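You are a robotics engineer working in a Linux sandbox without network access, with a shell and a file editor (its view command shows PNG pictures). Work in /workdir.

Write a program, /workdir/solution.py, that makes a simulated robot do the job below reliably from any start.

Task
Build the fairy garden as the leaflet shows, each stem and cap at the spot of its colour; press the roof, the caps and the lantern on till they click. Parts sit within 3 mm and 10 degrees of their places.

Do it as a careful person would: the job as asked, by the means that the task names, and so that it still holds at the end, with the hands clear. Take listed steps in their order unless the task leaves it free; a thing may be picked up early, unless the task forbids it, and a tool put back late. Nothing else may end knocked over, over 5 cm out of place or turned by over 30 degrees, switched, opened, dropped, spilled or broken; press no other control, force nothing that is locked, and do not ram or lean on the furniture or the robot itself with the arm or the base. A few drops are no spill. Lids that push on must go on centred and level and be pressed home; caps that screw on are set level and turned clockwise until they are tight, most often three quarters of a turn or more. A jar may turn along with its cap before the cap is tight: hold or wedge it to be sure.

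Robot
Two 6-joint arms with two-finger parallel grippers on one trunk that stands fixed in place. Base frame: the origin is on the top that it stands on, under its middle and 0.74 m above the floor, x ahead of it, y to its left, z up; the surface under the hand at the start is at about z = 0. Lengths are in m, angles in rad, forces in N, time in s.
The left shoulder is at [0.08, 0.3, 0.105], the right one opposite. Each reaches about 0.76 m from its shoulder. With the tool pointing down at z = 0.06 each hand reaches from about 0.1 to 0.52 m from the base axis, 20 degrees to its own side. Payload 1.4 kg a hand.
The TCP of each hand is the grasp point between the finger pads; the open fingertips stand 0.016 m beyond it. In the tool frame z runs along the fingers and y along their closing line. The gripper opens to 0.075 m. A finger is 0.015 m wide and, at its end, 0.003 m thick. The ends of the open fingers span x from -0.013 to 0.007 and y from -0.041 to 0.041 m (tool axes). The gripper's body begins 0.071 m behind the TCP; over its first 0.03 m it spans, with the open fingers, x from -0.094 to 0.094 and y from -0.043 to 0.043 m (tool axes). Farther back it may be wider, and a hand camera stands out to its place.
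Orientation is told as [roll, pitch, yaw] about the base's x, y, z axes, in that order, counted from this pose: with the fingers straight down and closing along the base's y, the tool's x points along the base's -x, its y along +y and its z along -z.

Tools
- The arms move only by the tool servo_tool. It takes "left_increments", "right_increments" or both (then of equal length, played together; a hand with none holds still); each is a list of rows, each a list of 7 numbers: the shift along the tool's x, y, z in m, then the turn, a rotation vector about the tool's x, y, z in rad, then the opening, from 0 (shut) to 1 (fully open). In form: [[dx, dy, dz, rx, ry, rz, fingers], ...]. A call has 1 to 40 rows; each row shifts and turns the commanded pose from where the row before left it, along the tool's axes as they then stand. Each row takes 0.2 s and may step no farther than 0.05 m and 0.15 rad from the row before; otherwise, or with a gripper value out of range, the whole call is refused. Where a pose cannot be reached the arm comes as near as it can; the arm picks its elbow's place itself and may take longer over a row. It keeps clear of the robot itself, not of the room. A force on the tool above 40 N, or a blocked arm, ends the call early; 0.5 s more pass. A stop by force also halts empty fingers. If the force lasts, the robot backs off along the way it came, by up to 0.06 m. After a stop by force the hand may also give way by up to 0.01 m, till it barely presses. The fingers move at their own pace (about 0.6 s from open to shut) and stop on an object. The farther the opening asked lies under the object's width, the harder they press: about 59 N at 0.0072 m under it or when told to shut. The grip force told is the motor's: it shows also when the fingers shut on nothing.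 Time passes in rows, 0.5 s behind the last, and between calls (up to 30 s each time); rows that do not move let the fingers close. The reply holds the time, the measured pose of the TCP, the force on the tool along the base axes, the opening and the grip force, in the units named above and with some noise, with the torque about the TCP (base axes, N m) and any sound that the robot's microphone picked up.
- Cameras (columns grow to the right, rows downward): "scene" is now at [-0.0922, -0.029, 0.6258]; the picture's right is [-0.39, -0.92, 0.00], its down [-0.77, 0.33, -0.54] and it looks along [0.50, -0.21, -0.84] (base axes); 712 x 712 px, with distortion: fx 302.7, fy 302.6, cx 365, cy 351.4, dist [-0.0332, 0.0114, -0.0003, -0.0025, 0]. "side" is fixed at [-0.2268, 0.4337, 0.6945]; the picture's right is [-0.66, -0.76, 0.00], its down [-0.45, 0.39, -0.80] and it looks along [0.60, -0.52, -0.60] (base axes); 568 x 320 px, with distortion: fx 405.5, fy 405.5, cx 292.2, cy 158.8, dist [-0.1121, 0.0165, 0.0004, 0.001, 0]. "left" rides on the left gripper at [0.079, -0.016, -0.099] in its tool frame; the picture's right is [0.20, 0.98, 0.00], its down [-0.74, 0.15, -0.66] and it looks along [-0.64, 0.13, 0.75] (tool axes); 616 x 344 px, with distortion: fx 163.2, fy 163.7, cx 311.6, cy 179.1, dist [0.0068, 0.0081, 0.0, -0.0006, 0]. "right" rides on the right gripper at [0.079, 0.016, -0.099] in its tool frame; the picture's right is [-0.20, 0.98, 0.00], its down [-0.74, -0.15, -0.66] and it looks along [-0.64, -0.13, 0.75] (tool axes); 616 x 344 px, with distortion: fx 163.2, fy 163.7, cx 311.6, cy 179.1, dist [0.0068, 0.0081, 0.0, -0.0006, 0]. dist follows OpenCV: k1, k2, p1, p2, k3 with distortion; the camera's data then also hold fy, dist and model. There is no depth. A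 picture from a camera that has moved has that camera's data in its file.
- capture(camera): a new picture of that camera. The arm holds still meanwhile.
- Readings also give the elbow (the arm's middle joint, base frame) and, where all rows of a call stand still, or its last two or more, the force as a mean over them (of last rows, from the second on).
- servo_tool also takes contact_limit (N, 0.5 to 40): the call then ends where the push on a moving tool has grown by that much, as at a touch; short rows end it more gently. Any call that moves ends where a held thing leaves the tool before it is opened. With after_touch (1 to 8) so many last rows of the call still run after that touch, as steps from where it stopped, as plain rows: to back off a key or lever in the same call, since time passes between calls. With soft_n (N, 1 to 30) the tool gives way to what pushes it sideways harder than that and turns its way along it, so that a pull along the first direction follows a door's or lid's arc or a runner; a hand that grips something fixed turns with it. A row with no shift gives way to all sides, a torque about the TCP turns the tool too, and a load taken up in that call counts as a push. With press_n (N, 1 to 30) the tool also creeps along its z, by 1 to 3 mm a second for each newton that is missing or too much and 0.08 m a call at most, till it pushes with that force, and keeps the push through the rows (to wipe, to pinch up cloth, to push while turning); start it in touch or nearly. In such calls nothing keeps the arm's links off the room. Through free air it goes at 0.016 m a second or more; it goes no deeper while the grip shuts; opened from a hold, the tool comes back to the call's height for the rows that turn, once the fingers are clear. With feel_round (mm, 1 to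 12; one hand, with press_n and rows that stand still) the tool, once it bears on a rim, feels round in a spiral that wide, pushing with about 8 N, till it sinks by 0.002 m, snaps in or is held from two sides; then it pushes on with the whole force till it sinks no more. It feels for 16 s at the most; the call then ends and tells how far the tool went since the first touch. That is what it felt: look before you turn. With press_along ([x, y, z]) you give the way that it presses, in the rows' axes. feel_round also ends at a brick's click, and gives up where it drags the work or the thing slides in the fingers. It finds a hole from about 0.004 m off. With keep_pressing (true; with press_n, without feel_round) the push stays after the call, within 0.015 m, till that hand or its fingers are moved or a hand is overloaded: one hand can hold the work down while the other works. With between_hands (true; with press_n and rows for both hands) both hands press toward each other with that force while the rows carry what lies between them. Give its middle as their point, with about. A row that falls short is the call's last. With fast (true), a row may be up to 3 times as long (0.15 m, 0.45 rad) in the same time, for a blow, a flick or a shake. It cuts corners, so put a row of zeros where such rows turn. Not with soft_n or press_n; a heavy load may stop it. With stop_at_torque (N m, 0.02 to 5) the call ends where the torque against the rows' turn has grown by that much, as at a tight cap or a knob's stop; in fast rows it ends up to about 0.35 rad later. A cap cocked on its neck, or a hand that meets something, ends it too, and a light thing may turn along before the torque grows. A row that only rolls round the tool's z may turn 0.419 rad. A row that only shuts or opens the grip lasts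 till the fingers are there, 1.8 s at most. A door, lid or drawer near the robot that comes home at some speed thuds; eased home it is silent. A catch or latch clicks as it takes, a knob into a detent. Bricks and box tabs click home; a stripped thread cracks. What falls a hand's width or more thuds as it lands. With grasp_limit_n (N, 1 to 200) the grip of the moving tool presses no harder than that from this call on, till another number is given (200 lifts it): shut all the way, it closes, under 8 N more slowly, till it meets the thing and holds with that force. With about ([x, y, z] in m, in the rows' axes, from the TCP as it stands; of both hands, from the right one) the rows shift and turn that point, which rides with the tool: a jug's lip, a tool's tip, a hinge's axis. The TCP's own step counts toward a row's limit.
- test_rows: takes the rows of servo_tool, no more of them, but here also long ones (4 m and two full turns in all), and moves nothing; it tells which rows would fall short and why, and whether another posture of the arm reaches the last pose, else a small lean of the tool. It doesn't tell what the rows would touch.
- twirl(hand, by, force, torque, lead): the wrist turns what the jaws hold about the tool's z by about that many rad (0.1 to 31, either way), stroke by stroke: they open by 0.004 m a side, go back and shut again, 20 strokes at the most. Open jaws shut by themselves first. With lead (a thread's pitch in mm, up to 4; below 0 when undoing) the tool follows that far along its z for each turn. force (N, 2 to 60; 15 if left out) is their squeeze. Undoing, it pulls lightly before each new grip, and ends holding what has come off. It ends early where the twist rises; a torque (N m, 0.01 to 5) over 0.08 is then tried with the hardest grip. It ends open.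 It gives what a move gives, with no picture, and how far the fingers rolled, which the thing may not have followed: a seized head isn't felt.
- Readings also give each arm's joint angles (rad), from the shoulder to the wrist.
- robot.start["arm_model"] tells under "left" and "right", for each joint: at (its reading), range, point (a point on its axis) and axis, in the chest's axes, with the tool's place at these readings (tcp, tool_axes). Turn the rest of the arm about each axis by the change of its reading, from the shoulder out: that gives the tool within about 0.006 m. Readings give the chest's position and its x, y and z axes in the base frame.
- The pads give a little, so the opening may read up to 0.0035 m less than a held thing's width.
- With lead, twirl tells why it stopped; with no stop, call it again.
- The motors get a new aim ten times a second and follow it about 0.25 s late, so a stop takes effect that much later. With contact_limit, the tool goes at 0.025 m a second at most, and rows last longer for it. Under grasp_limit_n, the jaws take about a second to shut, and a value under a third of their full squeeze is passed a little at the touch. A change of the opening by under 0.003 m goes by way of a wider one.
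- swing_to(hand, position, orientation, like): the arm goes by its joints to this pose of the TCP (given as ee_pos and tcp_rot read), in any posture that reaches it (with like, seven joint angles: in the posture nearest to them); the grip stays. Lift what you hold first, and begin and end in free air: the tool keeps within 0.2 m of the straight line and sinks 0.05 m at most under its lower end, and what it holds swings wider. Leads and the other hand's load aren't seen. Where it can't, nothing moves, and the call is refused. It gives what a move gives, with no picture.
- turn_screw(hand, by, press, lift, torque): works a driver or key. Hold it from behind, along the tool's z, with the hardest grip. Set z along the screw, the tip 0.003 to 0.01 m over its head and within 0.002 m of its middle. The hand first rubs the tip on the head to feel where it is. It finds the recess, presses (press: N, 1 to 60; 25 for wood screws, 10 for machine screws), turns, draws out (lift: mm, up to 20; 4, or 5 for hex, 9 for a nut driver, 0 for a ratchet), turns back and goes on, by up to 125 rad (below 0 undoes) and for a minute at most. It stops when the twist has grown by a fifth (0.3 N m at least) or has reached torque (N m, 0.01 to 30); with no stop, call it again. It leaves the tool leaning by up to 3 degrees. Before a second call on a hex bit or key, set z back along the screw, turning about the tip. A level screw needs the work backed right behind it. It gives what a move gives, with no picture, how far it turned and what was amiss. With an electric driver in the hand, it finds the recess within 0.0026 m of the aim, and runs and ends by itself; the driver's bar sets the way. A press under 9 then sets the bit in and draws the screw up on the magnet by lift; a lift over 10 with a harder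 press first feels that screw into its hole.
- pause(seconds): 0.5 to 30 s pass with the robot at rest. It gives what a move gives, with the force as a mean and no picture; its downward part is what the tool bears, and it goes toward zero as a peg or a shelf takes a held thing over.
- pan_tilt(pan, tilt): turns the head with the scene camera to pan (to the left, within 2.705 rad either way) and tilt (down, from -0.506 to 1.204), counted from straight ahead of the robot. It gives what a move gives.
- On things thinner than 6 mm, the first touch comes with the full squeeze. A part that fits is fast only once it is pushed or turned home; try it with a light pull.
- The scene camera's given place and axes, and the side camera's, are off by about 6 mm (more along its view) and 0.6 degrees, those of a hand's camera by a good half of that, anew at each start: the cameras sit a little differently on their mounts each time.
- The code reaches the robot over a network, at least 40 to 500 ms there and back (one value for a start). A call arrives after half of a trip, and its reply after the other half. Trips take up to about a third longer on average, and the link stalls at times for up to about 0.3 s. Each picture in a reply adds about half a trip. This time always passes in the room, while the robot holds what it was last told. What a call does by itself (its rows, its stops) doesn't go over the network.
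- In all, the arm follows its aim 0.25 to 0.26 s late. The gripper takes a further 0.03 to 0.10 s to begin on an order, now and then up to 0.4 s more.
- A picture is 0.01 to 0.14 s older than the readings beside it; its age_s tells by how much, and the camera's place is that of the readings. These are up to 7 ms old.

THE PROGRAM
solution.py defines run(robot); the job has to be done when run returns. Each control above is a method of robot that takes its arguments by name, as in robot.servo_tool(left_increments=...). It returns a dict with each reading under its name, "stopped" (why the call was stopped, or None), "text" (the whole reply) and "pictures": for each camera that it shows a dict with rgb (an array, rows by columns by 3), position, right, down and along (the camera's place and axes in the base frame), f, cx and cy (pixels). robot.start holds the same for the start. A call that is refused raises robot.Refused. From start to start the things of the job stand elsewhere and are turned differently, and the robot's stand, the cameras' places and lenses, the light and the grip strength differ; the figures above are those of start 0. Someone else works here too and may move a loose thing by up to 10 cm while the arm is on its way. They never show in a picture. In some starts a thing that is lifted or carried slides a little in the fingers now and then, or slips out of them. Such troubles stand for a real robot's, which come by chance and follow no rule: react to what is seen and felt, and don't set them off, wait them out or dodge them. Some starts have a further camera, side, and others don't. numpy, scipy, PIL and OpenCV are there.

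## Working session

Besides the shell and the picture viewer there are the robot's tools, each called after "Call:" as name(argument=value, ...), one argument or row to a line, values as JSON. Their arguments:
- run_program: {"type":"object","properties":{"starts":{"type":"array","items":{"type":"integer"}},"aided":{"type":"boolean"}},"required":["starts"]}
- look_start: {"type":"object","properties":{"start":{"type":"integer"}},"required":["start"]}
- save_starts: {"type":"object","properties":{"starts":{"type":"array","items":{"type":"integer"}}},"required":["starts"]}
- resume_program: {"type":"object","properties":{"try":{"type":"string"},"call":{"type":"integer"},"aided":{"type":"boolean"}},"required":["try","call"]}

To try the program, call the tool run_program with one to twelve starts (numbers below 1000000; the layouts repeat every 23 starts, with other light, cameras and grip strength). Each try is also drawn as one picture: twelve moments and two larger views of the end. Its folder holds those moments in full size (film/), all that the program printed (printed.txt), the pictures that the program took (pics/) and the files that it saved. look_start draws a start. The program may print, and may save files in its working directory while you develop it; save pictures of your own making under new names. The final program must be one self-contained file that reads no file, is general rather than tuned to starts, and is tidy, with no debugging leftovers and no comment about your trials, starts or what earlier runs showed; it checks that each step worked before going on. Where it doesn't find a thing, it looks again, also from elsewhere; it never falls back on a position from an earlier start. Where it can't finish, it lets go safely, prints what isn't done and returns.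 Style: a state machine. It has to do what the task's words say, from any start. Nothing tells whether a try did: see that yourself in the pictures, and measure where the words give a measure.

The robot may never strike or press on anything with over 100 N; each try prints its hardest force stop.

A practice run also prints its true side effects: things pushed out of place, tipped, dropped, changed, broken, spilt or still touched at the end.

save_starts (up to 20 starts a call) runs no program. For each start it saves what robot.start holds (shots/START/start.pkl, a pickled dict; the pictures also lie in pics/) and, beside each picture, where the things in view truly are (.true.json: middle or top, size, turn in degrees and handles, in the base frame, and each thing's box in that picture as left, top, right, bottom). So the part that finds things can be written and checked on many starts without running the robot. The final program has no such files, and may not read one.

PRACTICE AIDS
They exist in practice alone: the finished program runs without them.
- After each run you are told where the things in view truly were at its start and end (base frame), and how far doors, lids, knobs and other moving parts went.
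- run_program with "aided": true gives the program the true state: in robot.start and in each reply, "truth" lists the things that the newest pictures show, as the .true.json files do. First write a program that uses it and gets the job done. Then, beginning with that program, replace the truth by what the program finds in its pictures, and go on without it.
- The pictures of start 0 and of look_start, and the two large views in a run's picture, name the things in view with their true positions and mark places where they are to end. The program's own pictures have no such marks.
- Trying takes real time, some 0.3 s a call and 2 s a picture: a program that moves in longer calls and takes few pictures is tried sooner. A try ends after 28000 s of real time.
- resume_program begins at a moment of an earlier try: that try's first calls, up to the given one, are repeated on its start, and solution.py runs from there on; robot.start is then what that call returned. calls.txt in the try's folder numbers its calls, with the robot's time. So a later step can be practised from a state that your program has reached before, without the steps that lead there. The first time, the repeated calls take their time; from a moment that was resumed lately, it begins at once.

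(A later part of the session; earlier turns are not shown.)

View /workdir/dev/a.png

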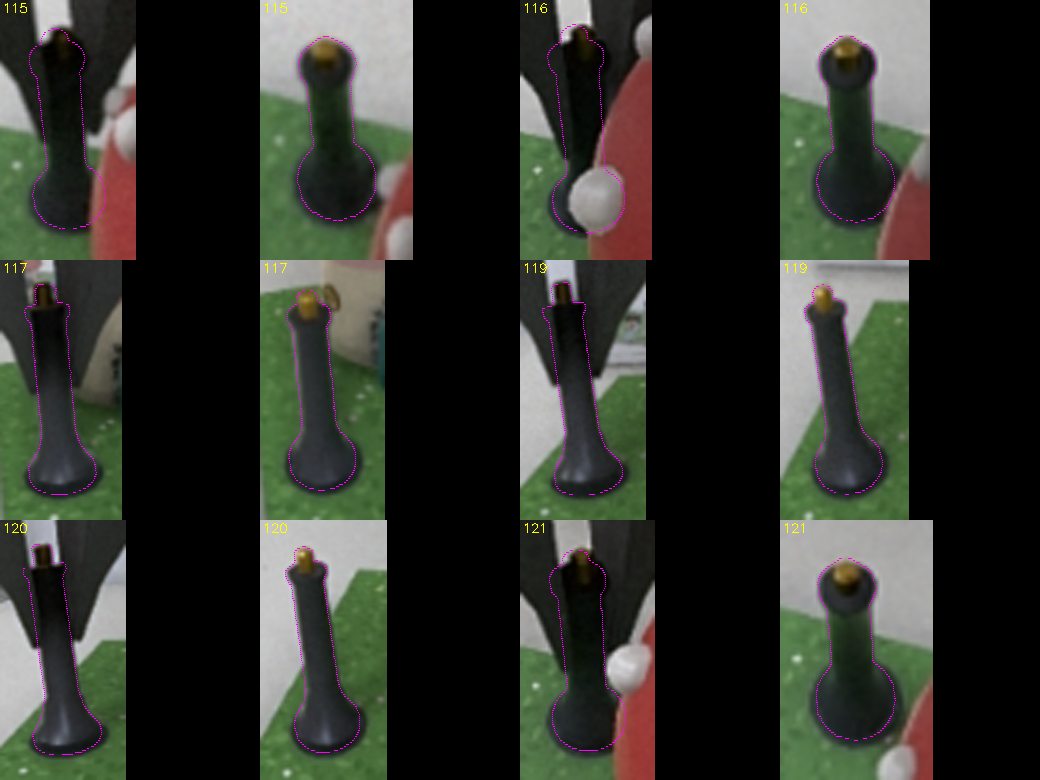

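```bash
cd /workdir && wc -l src/*.py && cat src/00_head.py src/10_board.py src/20_chain.py
```

```text
    99 src/00_head.py
    48 src/10_board.py
   120 src/20_chain.py
   139 src/30_view.py
    11 src/32_paints.py
   154 src/34_shape.py
   109 src/36_kit.py
    78 src/38_parts.py
    35 src/40_findboard.py
    68 src/42_room.py
    93 src/44_search.py
   103 src/46_body.py
   206 src/50_arm.py
   106 src/55_grip.py
   193 src/60_table.py
   462 src/70_job.py
  2024 total
"""Builds the fairy garden with two soft arms, guided by the hand cameras.

Poses are 4 x 4 matrices in metres. The kit's tables are in millimetres.
"""
import cv2
import numpy as np
from scipy import ndimage
from scipy.optimize import least_squares
from scipy.sparse.csgraph import dijkstra
from scipy.spatial.transform import Rotation

MM = 0.001
UP = np.array([0.0, 0.0, 1.0])
TOOL_DOWN = np.diag([-1.0, 1.0, -1.0])


# ---------------------------------------------------------------- geometry

def rot(vector):
    return cv2.Rodrigues(np.asarray(vector, float))[0]


def rotvec(matrix):
    return Rotation.from_matrix(matrix).as_rotvec()


def pose(rotation=None, place=(0.0, 0.0, 0.0)):
    T = np.eye(4)
    if rotation is not None:
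        T[:3, :3] = rotation
    T[:3, 3] = place
    return T


def shift(x=0.0, y=0.0, z=0.0):
    return pose(None, (x, y, z))


def flat(x, y, yaw, z=0.0):
    return pose(rot(UP * yaw), (x, y, z))


def step(six):
    """The pose made of a shift and a rotation vector."""
    return pose(rot(six[3:]), six[:3])


def inverse(T):
    return np.linalg.inv(T)


def between(A, B):
    """Shift and rotation vector that lead from A to B, in A's axes."""
    D = inverse(A) @ B
    return np.r_[D[:3, 3], rotvec(D[:3, :3])]


def apply(T, points):
    return np.asarray(points) @ T[:3, :3].T + T[:3, 3]


def carry(poses, points):
    """The same points as each of many poses puts them."""
    return points @ np.swapaxes(poses[..., :3, :3], -1, -2) + poses[..., None, :3, 3]


def yaw_of(T):
    return np.arctan2(T[1, 0] - T[0, 1], T[0, 0] + T[1, 1])


def tilt_of(T):
    return np.arccos(np.clip(T[2, 2], -1, 1))


def levelled(T, z=0.0):
    return flat(T[0, 3], T[1, 3], yaw_of(T), z)


def wrap(angle, period=2 * np.pi):
    return (angle + period / 2) % period - period / 2


def norm(vectors):
    return np.linalg.norm(vectors, axis=-1)


def unit(vectors):
    return vectors / (norm(vectors)[..., None] + 1e-12)


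def circle(count, start=0.0):
    angles = start + np.arange(count) * 2 * np.pi / count
    return np.c_[np.cos(angles), np.sin(angles)]


def tool_pose(place, roll=0.0, pitch=0.0, yaw=0.0):
    return pose(rot(UP * yaw) @ rot([0, pitch, 0]) @ rot([roll, 0, 0]) @ TOOL_DOWN, place)


# ---------------------------------------------------------------- the garden base

LAWN = 20.0
BOARD_HALF = np.array([140.0, 90.0])
SPOTS = {"black": (-118, -30), "purple": (52, 56), "yellow": (112, 52), "blue": (108, -6), "brown": (114, -60)}
STONES = [(-75, -20), (-64, -34), (-46, -36), (-29, -33), (52, -34), (67, -28), (79, -15)]
COTTAGE = (-75, 36)
DOOR_SLOT = (-75, 1.5)
FENCE_SLOTS = [(-102, -74), (-46, -74), (62, -74)]
BRIDGE_SLOTS = [(-11, -32), (35, -32)]
GREEN = np.array([-0.5, 1.0, -0.5])


def board_outlines():
    """Anticlockwise outlines on the lawn, each with the colour mix that rises outwards."""
    def box(centre, half):
        return centre + np.array([(-1, -1), (1, -1), (1, 1), (-1, 1)]) * half

    y = np.linspace(-BOARD_HALF[1], BOARD_HALF[1], 40)
    x = 12.1 + 7 * np.cos((y - 9.8) / 26.56)
    outlines = [(box(0, BOARD_HALF - 0.4), -GREEN), (np.r_[np.c_[x + 13.6, y], np.c_[x - 13.6, y][::-1]], GREEN)]
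    outlines += [(centre + 13.55 * circle(24), np.array([-0.7, 0.7, 0]) if colour == "yellow" else GREEN)
                 for colour, centre in SPOTS.items()]
    outlines += [(centre + circle(14) * [7.95, 6.4], GREEN) for centre in STONES]
    outlines += [(box(DOOR_SLOT, (12.6, 3.1)), GREEN)]
    outlines += [(box(centre, (22.6, 3.1)), GREEN) for centre in FENCE_SLOTS]
    outlines += [(box(centre, (5.6, 10.6)), GREEN) for centre in BRIDGE_SLOTS]
    return outlines


def board_edges():
    points, directions, mixes, groups = [], [], [], []
    for number, (outline, mix) in enumerate(board_outlines()):
        for side, (a, b) in enumerate(zip(outline, np.roll(outline, -1, axis=0))):
            count = max(1, int(norm(b - a) / 4))
            for share in (np.arange(count) + 0.5) / count:
                point = a + share * (b - a)
                if abs(point[1]) < 89 or not -12 < point[0] < 23:
                    points.append([*point, LAWN])
                    directions.append([*unit(b - a), 0])
                    mixes.append(mix)
                    groups.append(number + 3 if number else side)
    return np.array(points) * MM, np.array(directions), np.array(mixes), np.array(groups)


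BOARD_EDGES = board_edges()


# ---------------------------------------------------------------- arm kinematics

class Chain:
    """The links of one arm as the motors read them, and how the real arm departs from that."""

    ZERO = np.array([0, 0, np.pi / 2, 0, np.pi / 2, 0])
    # Expected size of each error: foot shift and tilt, joint zeros, sag, play, camera mount.
    SPREAD = np.r_[0.02, 0.02, 0.005, [0.02] * 2, 0.01, 0.015, 0.015, [0.03] * 3,
                   0.002, 0.002, 0.008, 0.008, [0.001] * 6, [0.005] * 3, [0.01] * 3]
    USUAL = np.r_[np.zeros(15), [0.0013] * 6, np.zeros(6)]

    def __init__(self, side, ranges):
        self.sign = sign = 1 if side == "right" else -1
        y = -0.3 * sign
        self.points = np.array([[0.06, y, 0.064], [0.08, y, 0.105], [0.08, y, 0.369],
                                [0.325, y, 0.429], [0.399, y, 0.429], [0.399, y, 0.429]])
        self.axes = np.array([[0, 0, sign], [0, 1, 0], [0, 1, 0], [0, 1, 0],
                              [0, 0, -sign], [sign, 0, 0]], float)
        self.tool = pose(np.array([[0, 0, 1], [0, 1, 0], [-1, 0, 0]]), [0.5652, y, 0.385])
        self.foot = self.points[0] * [1, 1, 0]
        self.low, self.high = np.delete(np.array(ranges), 2, axis=0).T
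        self.skews = [np.cross(np.eye(3), axis) for axis in self.axes]
        self.errors = self.USUAL.copy()
        self.mount, self.frame = np.eye(4), np.eye(4)

    def links(self, q):
        """How each link has moved from the zero posture; q may hold many postures."""
        q = np.asarray(q) - self.ZERO
        T, links = np.eye(4), []
        for i, (K, point) in enumerate(zip(self.skews, self.points)):
            angle = q[..., i, None, None]
            R = np.eye(3) + np.sin(angle) * K + (1 - np.cos(angle)) * (K @ K)
            joint = np.zeros(q.shape[:-1] + (4, 4))
            joint[..., :3, :3], joint[..., :3, 3], joint[..., 3, 3] = R, point - R @ point, 1
            T = T @ joint
            links.append(T)
        return links

    def forward(self, q):
        return self.links(q)[-1] @ self.tool

    def joints(self, q):
        """Place and axis of each joint, and the tool's pose."""
        links = self.links(q)
        places = np.stack([T[..., :3, :3] @ p + T[..., :3, 3] for T, p in zip(links, self.points)], -2)
        axes = np.stack([T[..., :3, :3] @ a for T, a in zip(links, self.axes)], -2)
        return places, axes, links[-1] @ self.tool

    def jacobian(self, q, point=(0.0, 0.0, 0.0)):
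        """Motion of a point of the tool, and the tool's turn, for each joint (base axes)."""
        places, axes, T = self.joints(q)
        return np.vstack([np.cross(axes, apply(T, point) - places).T, axes.T])

    def backward(self, T):
        """Joint angles for poses as read; NaN beyond the arm's length."""
        R = T[..., :3, :3]
        x, y, z = np.moveaxis(T[..., :3, 3] - R @ [0.044, 0, 0.1662] - self.foot, -1, 0)
        swing = np.arctan2(y, x)
        cos, sin = np.cos(swing)[..., None], np.sin(swing)[..., None]
        ahead, across = cos * R[..., 0, :] + sin * R[..., 1, :], cos * R[..., 1, :] - sin * R[..., 0, :]
        pitch, aside = np.arctan2(-R[..., 2, 2], ahead[..., 2]), np.arcsin(np.clip(across[..., 2], -1, 1))
        out, up = np.hypot(x, y) - 0.02 - 0.074 * np.cos(pitch), z - 0.105 + 0.074 * np.sin(pitch)
        upper, fore = 0.264, np.hypot(0.245, 0.06)
        cosine = (out ** 2 + up ** 2 - upper ** 2 - fore ** 2) / (2 * upper * fore)
        bend = np.arccos(np.where(abs(cosine) < 0.98, cosine, np.nan))
        shoulder = np.arctan2(out, up) - np.arctan2(fore * np.sin(bend), upper + fore * cosine)
        elbow = bend + np.arctan2(0.06, 0.245)
        return np.stack([self.sign * swing, shoulder, elbow, pitch - shoulder - elbow + np.pi / 2,
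                         np.pi / 2 - self.sign * aside, self.sign * np.arctan2(across[..., 0], across[..., 1])], -1)

    def margin(self, q):
        """Angle left to the nearest joint stop."""
        return np.nan_to_num(np.minimum(q - self.low, self.high - q).min(-1), nan=-1.0)

    def burden(self, q):
        """About the torque that the arm's weight puts on each joint."""
        places, axes, T = self.joints(q)
        levers = (places[..., 4, :] + 0.3 * (T[..., :3, 3] - places[..., 4, :]))[..., None, :] - places
        return 15 * (axes[..., 1] * levers[..., 0] - axes[..., 0] * levers[..., 1])

    def real(self, q, lag=0.0, errors=None):
        """True pose of the arm's stand and true joint angles; lag (-1 to 1) tells which way each joint last moved."""
        e = self.errors if errors is None else errors
        stand = self.frame @ shift(*self.foot) @ step(np.r_[e[:5], 0]) @ shift(*-self.foot)
        return stand, q + e[5:11] + np.r_[0, e[11:15], 0] * self.burden(q) - e[15:21] * lag

    def camera(self, q, lag=0.0, errors=None):
        """True pose of the hand camera."""
        stand, true = self.real(q, lag, errors)
        return stand @ self.forward(true) @ self.mount @ step((self.errors if errors is None else errors)[21:])

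    def calibrate(self, sightings, board):
        """Fits the errors to sightings (q, lag, camera in the board's frame, spell).

        The board lies level, somewhere near `board`, and still within each spell.
        The frame is tied to the place that the readings give for a hand straight ahead of the shoulder.
        """
        q, lag, seen, spell = (np.array(column) for column in zip(*sightings))
        _, spell = np.unique(spell, return_inverse=True)
        back, home = inverse(seen), tool_pose([0.4, self.foot[1], 0.11])
        share = np.eye(spell.max() + 1)[spell]
        share = share @ (share / share.sum(0)).T

        def misfit(scaled):
            cameras = self.camera(q, lag, self.USUAL + scaled * self.SPREAD)
            boards = inverse(board) @ cameras @ back
            turn = rotvec(boards[:, :3, :3])
            mean_turn = share @ turn * UP
            slide = apply(inverse(board), cameras[:, :3, 3]) - Rotation.from_rotvec(mean_turn).apply(seen[:, :3, 3])
            mean_slide = share @ slide * [1, 1, 0]
            gaps = np.c_[(slide - mean_slide) / 0.0005, (turn - mean_turn) / 0.0025]
            gaps /= np.sqrt(np.sqrt(1 + (gaps ** 2).mean(1, keepdims=True) / 2))
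            stand, true = self.real(self.backward(home), 0.0, self.USUAL + scaled * self.SPREAD)
            return np.r_[gaps.ravel(), scaled, (stand @ self.forward(true) - self.frame @ home)[:3, 3] / 0.003]

        fit = least_squares(misfit, (self.errors - self.USUAL) / self.SPREAD, max_nfev=12)
        self.errors = self.USUAL + fit.x * self.SPREAD
        return np.sqrt((fit.fun[:6 * len(q)].reshape(-1, 6) ** 2).mean(1))
```

```bash
cd /workdir && cat src/46_body.py src/50_arm.py src/55_grip.py
```

```text
# ---------------------------------------------------------------- the arm's body

FULL_OPENING = 0.075

# Sections of a finger, from root to tip: z, least and most x, and the inner and outer face's y.
FINGER = np.array([(-68, -90, 8, 3, 22), (-53, -60, 8, 2, 21.5), (-38, -46, 7.5, 1, 14.8), (-15, -32, 7, 0, 5.8),
                   (0, -20, 6.5, 0, 3.6), (13, -8, 6, 0, 1.8), (15.5, -4.5, 4.5, 0, 1.3)])

# Balls that fill the links at the zero posture: link, x, z and radius.
LINK_BALLS = [(1, 80, z, 36) for z in (190, 235, 280, 325)] + [(2, 80, 375, 58), (2, 140, 425, 42)] + [
    (2, x, 429, 33) for x in (190, 235, 280)] + [(2, 325, 429, 42), (3, 360, 470, 34), (3, 399, 482, 36)]


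def hand_shape(opening):
    """The fingers and the gripper's body, which hide a part of the hand camera's view."""
    faces = slab([-82, -40, -5], -101, -66, -43, 43, "finger") + slab([-76, -13], -135, -101, -31, 31, "finger")
    for side in (-1, 1):
        cuts = [np.array([(x, side * (opening / 2 / MM + y), z) for x, y in
                          ((back, inner), (front, inner), (front, outer), (back, outer))])[::side]
                for z, back, front, inner, outer in [(-76, -80, 8, 0, 22), *FINGER]]
        faces += [(np.array([a[i - 1], a[i], b[i], b[i - 1]]), "finger") for a, b in zip(cuts, cuts[1:]) for i in range(4)]
    return Shape(faces)


def hand_balls(opening, sign):
    """Balls (x, y, z, radius) that fill the hand and the room it needs, in the tool's frame."""
    balls = []
    for z in (14, 7, 0, -8, -16, -25, -35, -45, -58):
        back, front, inner, outer = (np.interp(z, FINGER[:, 0], column) for column in FINGER[:, 1:].T)
        radius = max(outer - inner, 3) / 2
        balls += [(x, side * (opening / 2 / MM + inner + radius), z, radius + 2) for side in (-1, 1)
                  for x in np.linspace(back + radius, front - radius, int((front - back) / (8 + radius)) + 2)]
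    balls += [(x, y, -79, 16) for x in range(-84, 1, 21) for y in (-33, -11, 11, 33)]
    balls += [(-44, 0, -110, 39), (-44, 0, -150, 39)]
    balls += [(86 - 2 * a + 7.4 * b, sign * (17 + 9.8 * a + 1.5 * b), -108 + 6.6 * b, 20) for a in (-1, 1) for b in (-1, 1)]
    return np.array(balls) * MM


class Body:
    """Where the parts of an arm are, and ways for it between obstacles."""

    LIFTS = np.array([(-0.12, 0, 0), (-0.3, 0, 0), (-0.3, 0.15, 0.1), (-0.15, -0.2, 0.15), (-0.6, 0.1, 0.1),
                      (-0.7, 0.5, 0.1), (0, -0.45, 0.1), (-0.45, -0.3, 0.2)])

    def __init__(self, chain):
        self.chain = chain
        self.random = np.random.default_rng(0)

    def balls(self, q, opening, load=None):
        """Middles (one row a posture) and radii of the balls of the links, the hand and what it holds."""
        stand, true = self.chain.real(np.reshape(q, (-1, 6)))
        links = self.chain.links(true)
        hand = hand_balls(opening, self.chain.sign)
        hand = hand if load is None else np.r_[hand, load]
        middles = [carry(stand @ links[link], np.array([[x * MM, self.chain.foot[1], z * MM]])) for link, x, z, _ in LINK_BALLS]
        middles.append(carry(stand @ links[-1] @ self.chain.tool, hand[:, :3]))
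        return np.concatenate(middles, 1), np.r_[[(ball[3] + 6) * MM for ball in LINK_BALLS], hand[:, 3]]

    def room(self, q, solids, opening, load=None, enough=0.03):
        """The least gap round the arm in each posture; -1 where the joints can't get there."""
        shape, q = np.shape(q)[:-1], np.reshape(q, (-1, 6))
        gaps = np.full(len(q), -1.0)
        valid = np.flatnonzero(self.chain.margin(q) > 0.025)
        for first in range(0, len(valid), 60):
            some = valid[first:first + 60]
            middles, radii = self.balls(q[some], opening, load)
            gap = distances(middles + UP * 0.004, solids, radii + enough)
            hand, upper = middles[:, len(LINK_BALLS):], unit(middles[:, 1:2] - middles[:, :1])
            along = np.clip(((hand - middles[:, :1]) * upper).sum(2, keepdims=True), -0.085, 0.13)
            gap[:, len(LINK_BALLS):] = np.minimum(gap[:, len(LINK_BALLS):], norm(hand - middles[:, :1] - along * upper) - 0.04)
            gaps[some] = (gap - radii).min(1)
        return gaps.reshape(shape)

    def route(self, start, goal, solids, opening, load=None, wanted=0.012):
        """Postures that lead from start to goal by straight ways in joint space, or None."""
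        lifts = np.pad(self.LIFTS, ((0, 0), (1, 2)))
        nodes = np.r_[[start, goal], start + lifts, goal + lifts, (start + goal) / 2 + lifts]
        nodes = np.r_[nodes, self.random.choice(nodes, 40) + self.random.normal(0, [0.3, 0.2, 0.2, 0.2, 0.3, 0.6], (40, 6))]
        nodes[2:] = np.clip(nodes[2:], self.chain.low + 0.06, self.chain.high - 0.06)
        nodes[0] = np.clip(start, self.chain.low + 0.03, self.chain.high - 0.03)
        gaps = self.room(nodes, solids, opening, load, wanted)
        nodes = nodes[(np.arange(len(nodes)) < 2) | (gaps > 0.8 * wanted)]
        lengths = norm((nodes[:, None] - nodes) * [0.35, 0.35, 0.3, 0.2, 0.17, 0.12])
        costs, tried = lengths + 0.03, set()
        for _ in range(60):
            total, before = dijkstra(costs, indices=0, return_predecessors=True)
            way = [1]
            while way[0]:
                way.insert(0, before[way[0]])
            new = [edge for edge in zip(way, way[1:]) if edge not in tried]
            if not new:
                return list(nodes[way[1:]]) if total[1] < 100 else None
            for a, b in new:
                shares = np.linspace(0, 1, int(lengths[a, b] / 0.012) + 2)
                need = np.minimum.reduce([wanted + 0 * shares, gaps[0] + 0.2 * shares * lengths[a, b] + (a != 0),
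                                          gaps[1] + 0.2 * (1 - shares) * lengths[a, b] + (b != 1)])
                gap = self.room(nodes[a] + shares[:, None] * (nodes[b] - nodes[a]), solids, opening, load, wanted)
                blocked = (gap < np.minimum(need - 0.003, 0.25 * wanted)).any()
                costs[a, b] += 100 * (max((need - gap).max() - 0.001, 0) + blocked)
                tried.add((a, b))
        return None


# ---------------------------------------------------------------- moving a soft arm

class Trouble(Exception):
    """A step didn't work out."""


def leeway(aside, up, tilt, turn):
    """Turns a pose's offset into shares of what is allowed, which is given in millimetres and degrees."""
    return np.diag(np.diag(sigmas(aside, aside, up, tilt, tilt, turn)) ** -0.5)


class Arm:
    """Drives one arm by joint angles, making up for the friction in its joints."""

    # How far a joint trails its aim: by itself, for each N m that it bears, and after a brisk move.
    FRICTION = np.array([[7, 2, 9, 8, 11, 13], [0, 3.7, 2, 3.4, 0, 0], [0, 0, 2, 8, 6, 5]]) / 1000
    DROOP = np.array([0, 2.3, 3.4, 0, 0, 0]) / 1000
    RUN_UP = np.array([8, 10, 11, 12, 12, 12]) / 1000
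    SCATTER = np.array([1, 1, 1.3, 1, 0.7, 1]) / 1000
    STIFFNESS = np.array([80, 80, 80, 10, 10, 10])
    PLAY = 0.0015

    def __init__(self, robot, side):
        self.robot, self.side = robot, side
        self.chain = Chain(side, robot.start["arm_model"][side]["range"])
        self.body = Body(self.chain)
        self.q, self.lag, self.clicked = None, np.zeros(6), False
        self.read(robot.start)
        self.aim, self.grip = None, FULL_OPENING
        self.trim = np.zeros((2, 6))
        self.lens = View(robot.start["pictures"][side])
        self.white = self.lens.white
        self.chain.mount = inverse(self.chain.forward(self.q)) @ self.lens.told
        self.hand = inverse(self.chain.mount)
        self.mark_hand(self.lens)
        self.sightings, self.calibrated = [], False

    def read(self, reply):
        """Takes in a reply; the joint angles are sharpened by the finer reading of the tool's pose."""
        q = np.delete(reply[self.side + "_joint angles"], 2)
        told = tool_pose(reply[self.side + "_ee_pos"], *reply[self.side + "_tcp_rot"])
        T = self.chain.forward(q)
        weights = np.array([6, 6, 6, 1, 1, 1])
        gap = np.r_[told[:3, 3] - T[:3, 3], rotvec(told[:3, :3] @ T[:3, :3].T)] * weights
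        J = self.chain.jacobian(q) * weights[:, None]
        q += np.linalg.solve(J.T @ J + np.eye(6), J.T @ gap)
        if self.q is not None:
            self.lag = np.where(abs(q - self.q) > 1.5 * self.PLAY, np.sign(q - self.q), self.lag)
        self.q, self.opening = q, reply[self.side + "_opening"]
        self.clicked |= "snap" in str(reply.get("heard"))
        self.force = np.array(reply[self.side + "_contact_force"])  #dev

    def tool(self, q=None):
        """Where the fingers truly are, now or at the joint angles q."""
        return (self.chain.camera(self.q, self.lag) if q is None else self.chain.camera(q)) @ self.hand

    def solve(self, T):
        """Joint angles that truly bring the fingers to T (one pose or many); NaN out of reach."""
        q = self.chain.backward(T)
        for _ in range(3):
            known = np.nan_to_num(q)
            q = self.chain.backward(T @ inverse(self.tool(known)) @ self.chain.forward(known)) + 0 * q[..., 1:2]
        return q

    def anchor(self):
        """Gives the arm a known aim where it stands, since rows count from the last aim."""
        q = np.clip(self.q - self.DROOP, self.chain.low + 0.03, self.chain.high - 0.03)
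        self.aim = self.chain.forward(q)
        angles = Rotation.from_matrix(self.aim[:3, :3] @ TOOL_DOWN).as_euler("xyz")
        try:
            self.read(self.robot.swing_to(hand=self.side, position=self.aim[:3, 3].tolist(), orientation=angles.tolist(),
                                          like=np.insert(q, 2, 0).tolist()))
        except self.robot.Refused:
            self.aim = self.chain.forward(self.q)

    def rows(self, aims):
        """The rows that lead through joint aims, rounded as the robot rounds them, and the pose at which they end."""
        if self.aim is None:
            self.anchor()
        rows, last = [], self.aim
        for q in aims:
            T = self.chain.forward(np.clip(q - self.DROOP, self.chain.low + 0.01, self.chain.high - 0.01))
            whole = between(last, T)
            for left in range(int(max(norm(whole[:3]) / 0.049, norm(whole[3:]) / 0.148)) + 1, 0, -1):
                row = (between(last, T) / left).round(4)
                rows.append(row.tolist() + [self.grip / FULL_OPENING])
                last = last @ step(row)
        return rows, last

    def send(self, aims):
        """Runs through joint aims; raises Trouble where the robot stops the arm."""
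        rows, self.aim = self.rows(aims)
        for first in range(0, len(rows), 40):
            reply = self.robot.servo_tool(**{self.side + "_increments": rows[first:first + 40]})
            self.read(reply)
            if reply["stopped"] or "out of reach" in reply["text"]:
                self.aim = None
                if reply["stopped"]:
                    raise Trouble(reply["stopped"])
                break

    def accepts(self, path):
        """Whether the robot would let the arm run through these joint angles."""
        poses = [self.rows([])[1], *self.chain.forward(np.array(path))]
        rows = [between(a, b).tolist() + [self.grip / FULL_OPENING] for a, b in zip(poses, poses[1:])]
        return "fall short" not in self.robot.test_rows(**{self.side + "_increments": rows})["text"]

    def drag(self, q, pace=1.0):
        """How far the joints trail their aims when they come up to q by steps of `pace`."""
        alone, by_load, by_pace = self.FRICTION
        return alone + by_load * abs(self.chain.burden(q)) + by_pace * np.minimum(abs(pace) / 0.02, 1)

    def follow(self, path):
        """Runs through joint angles, each joint's aim leading it by its friction."""
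        aims, last, lead = [], self.q, np.zeros(6)
        for q in path:
            lead = np.clip(lead + (q - last) / 0.003, -1, 1)
            aims.append(q + lead * self.drag(q, q - last))
            last = q
        self.send(aims + [aims[-1], aims[-1], last])
        self.lag = np.where(abs(lead) == 1, lead, self.lag)
        LOG("follow", e=self.q - last, lead=lead, q=last)  #dev
        if norm(between(self.chain.forward(last), self.chain.forward(self.q))[:3]) > 0.014:
            raise Trouble("the arm was held up")

    def line(self, T, pace=0.015, start=None):
        """Joint angles along the straight way to T."""
        start = self.tool(self.q) if start is None else start
        whole = between(start, T)
        count = int(max(norm(whole[:3]) / pace, norm(whole[3:]) / 0.12)) + 1
        path = self.solve(np.array([start @ step(whole * (i + 1) / count) for i in range(count)]))
        if self.chain.margin(path).min() < 0:
            raise Trouble("out of reach")
        return list(path)

    def sweep(self, start, goal):
        """Joint angles along the straight way in joint space."""
        tools = self.chain.forward(np.linspace(start, goal, 9))
        steps = np.array([between(a, b) for a, b in zip(tools, tools[1:])])
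        count = int(8 * max(norm(steps[:, :3]).max() / 0.04, norm(steps[:, 3:]).max() / 0.13)) + 1
        return list(np.linspace(start, goal, count + 1)[1:])

    def arc(self, point):
        """How a point of the tool moves while the shoulder alone lowers it by one unit, and the shoulder's turn for that."""
        way = self.chain.jacobian(self.q, point)[:3, 1]
        return way / -way[2], np.eye(6)[1] / -way[2]

    def dip(self, depth, point):
        """Lowers the tool softly by the shoulder alone, while friction holds the other joints."""
        turn = self.arc(point)[1]
        aims = [self.q + turn * each + np.sign(turn) * self.drag(self.q) for each in np.linspace(0.002, depth, 5)]
        self.send(aims + aims[-1:])

    def push(self, force, point):
        """Presses a point of the tool straight down."""
        aim = self.q - force * self.chain.jacobian(self.q, point)[2] / self.STIFFNESS
        self.send([(self.q + aim) / 2, aim, aim])

    def relax(self):
        self.send([self.q, self.q])

    def settle(self, T, weights, point=(0.0, 0.0, 0.0), rounds=4):
        """Nudges a few joints at a time, each with a run-up from above, till a point of the tool is where T puts it.

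        Returns the share of the leeway by which it is still off.
        """
        for left in range(rounds, -1, -1):
            now = self.tool()
            gap = weights @ np.r_[apply(T, point) - apply(now, point), rotvec(T[:3, :3] @ now[:3, :3].T)]
            if abs(gap).max() < 1 or not left:
                return abs(gap).max()
            J = self.chain.jacobian(self.q, point)
            choices = np.indices([2] * 6).reshape(6, -1).T[1:]
            effects = weights @ J * choices[:, None]
            turns = np.linalg.pinv(effects) @ gap
            rests = abs(gap - (effects @ turns[..., None])[..., 0])
            best = np.argmin((0.3 * rests ** 2 + 8 * np.maximum(rests - 0.7, 0) ** 2 + effects ** 2 @ self.SCATTER ** 2).sum(1))
            way = choices[best] * np.where(J[2] > 0.01, -1, 1)
            goal = self.q + turns[best] + choices[best] * (way - self.lag) * self.chain.errors[15:21]
            index, drag = ((way > 0).astype(int), np.arange(6)), self.drag(self.q)
            back, ahead = goal - way * (drag + self.RUN_UP), goal + way * (drag + self.trim[index])
            before = self.q  #dev
            self.send([back, back, ahead, ahead, ahead, goal])
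            self.lag = np.where(way, way, self.lag)
            LOG("nudge", gap=gap, way=way, wanted=goal - before, e=self.q - goal, trim=self.trim[index], q=goal)  #dev
            self.trim[index] = np.clip(self.trim[index] + 0.4 * way * (goal - self.q), -0.007, 0.007)

        self.grip = float(opening)
        self.send([self.q] * 5)

    def picture(self):
        """A new view of the hand camera, with what the hand hides marked in it."""
        view = View(self.robot.capture(camera=self.side)["pictures"][self.side], self.white)
        self.white = view.white
        view.q, view.lag = self.chain.backward(view.told @ inverse(self.chain.mount)), self.lag
        view.pose = self.chain.camera(view.q, view.lag)
        self.mark_hand(view)
        return view

    def mark_hand(self, view):
        hand = Drawing(view, hand_shape(self.opening), view.pose @ self.hand, 3, fine=1)
        view.bare[hand.window] = cv2.erode(hand.depth, np.ones((5, 5)))
        view.hide([])


# ---------------------------------------------------------------- choosing a grip

PITCHES = np.arange(0.6, -0.91, -0.15)
GAPS = np.array([0.011, 0.0075, 0.005])
FINGERTIPS = np.array([(-6, 0, 16), (6, 0, 16)]) * MM
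PAD = np.array([-0.001, 0, 0.01])
HEADROOM = 0.078


def hand_on_part(turn, pitch, tips):
    """The tool's pose in a part's frame, with the fingertips at the height `tips`."""
    T = flat(0, 0, np.radians(turn)) @ tool_pose(0, 0, pitch) @ shift(*-PAD)
    return shift(z=tips - apply(T, FINGERTIPS)[:, 2].min()) @ T


def way_out(tools, lift, rise):
    """Three poses from low to high: straight up by `lift`, then on up to `rise`, backwards if the tool leans far."""
    back = -tools[..., :3, 2]
    way = np.array([tools] * 3)
    way[1:, ..., 2, 3] += lift
    way[2, ..., :3, 3] += (rise - lift) * np.where(back[..., 2:] < 0.87, back / np.maximum(back[..., 2:], 0.5), UP)
    return way


class Reach:
    """How well an arm can bring its fingers down to each of many poses, round a part of some width."""

    def __init__(self, arm, tools, width, lift, rise, solids):
        self.lift, self.rise = lift, rise
        q = arm.solve(way_out(tools, lift, rise))
        margin = arm.chain.margin(q).min(0)
        wrist = abs(np.nan_to_num(q[0]) - arm.chain.ZERO) @ [0, 0, 0, 0, 4, 0.5]
        self.room, self.opening = np.full(margin.shape, -1.0), np.zeros(margin.shape)
        for gap in GAPS:
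            q[:, (margin < 0.04) | (self.room > gap - 0.0025)] = np.nan
            opening = min(width + 2 * gap, FULL_OPENING)
            room = np.minimum(arm.body.room(q, solids, opening, enough=0.012).min(0), gap - 0.002)
            self.opening[room > self.room] = opening
            self.room = np.maximum(self.room, room)
        self.score = np.where(self.room > 0.001, -24 / (self.room / MM + 1.5) - wrist - 0.1 / np.maximum(margin, 0.04), -np.inf)

    def berth(self, *index):
        return Berth(self.opening[index], self.lift, self.rise, self.room[index])


class Berth:
    """How the hand comes down to a part, or goes up from it."""

    def __init__(self, opening, lift, rise, room):
        self.opening, self.lift, self.rise, self.room = opening, lift, rise, room

    def way(self, tool):
        return way_out(tool, self.lift, self.rise)


class Grip:
    """A way to take a part up and set it down: the tool's pose on it, and the turn it is given at its goal."""

    def __init__(self, arm, hold, roll, width, pick, place, score):
        self.arm, self.hold, self.roll, self.width = arm, hold, roll, width
        self.pick, self.place, self.score = pick, place, score
        self.pinch = pose(np.c_[np.cross(hold[:3, 1], UP), hold[:3, 1], UP], apply(hold, PAD))

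    def likeness(self, other):
        return (self.arm is other.arm) * np.exp(-(norm(between(self.hold, other.hold)[3:]) / 0.5) ** 2)


def find_grips(arm, part, start, goal, solids):
    """The grips by which the arm can bring the part from one pose to another."""
    grips = []
    for number, (turns, width, tips) in enumerate(part.grips):
        width, tips = width * MM, tips * MM
        holds = np.array([[hand_on_part(turn, pitch, tips) for turn in turns] for pitch in PITCHES])
        lift = max(part.height - tips + 0.005, 0.025)
        pick, place = (Reach(arm, T @ holds, width, lift, max(HEADROOM - T[2, 3], lift + 0.008), solids) for T in (start, goal))
        for i, j in np.argwhere(np.isfinite(pick.score)):
            rolls = np.array(turns) - turns[j]
            scores = np.where(rolls % max(part.period, 1) == 0, place.score[i], -np.inf)
            k = scores.argmax()
            if np.isfinite(scores[k]):
                grips.append(Grip(arm, holds[i, j], flat(0, 0, np.radians(rolls[k])), width, pick.berth(i, j), place.berth(i, k),
                                  pick.score[i, j] + scores[k] - 3 * abs(PITCHES[i] + 0.15) - 3 * number))
    return grips


class Mouth:
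    """Where round its expected place a peg, ring or slot may be, given the touches that missed it."""

    CELL = 0.0002
    OFFSETS = (np.indices((61, 61)).transpose(1, 2, 0) - 30) * CELL

    def __init__(self, play, sight):
        """sight: the direction in which the camera looks, along which it tells least."""
        along, across = self.OFFSETS @ sight, self.OFFSETS @ (sight[::-1] * [-1, 1])
        self.odds = (1 + (along / 0.0013) ** 2 + (across / 0.0009) ** 2) ** -2.5
        self.play, self.misses = play, 0

    def best(self):
        odds = blur(self.odds, 0.7 * self.play / self.CELL)
        return self.OFFSETS.reshape(-1, 2)[odds.argmax()]

    def missed(self, offset):
        self.odds *= 1 - 0.9 * np.exp(-(norm(self.OFFSETS - offset) / (self.play + 0.0002)) ** 3)
        self.misses += 1
```

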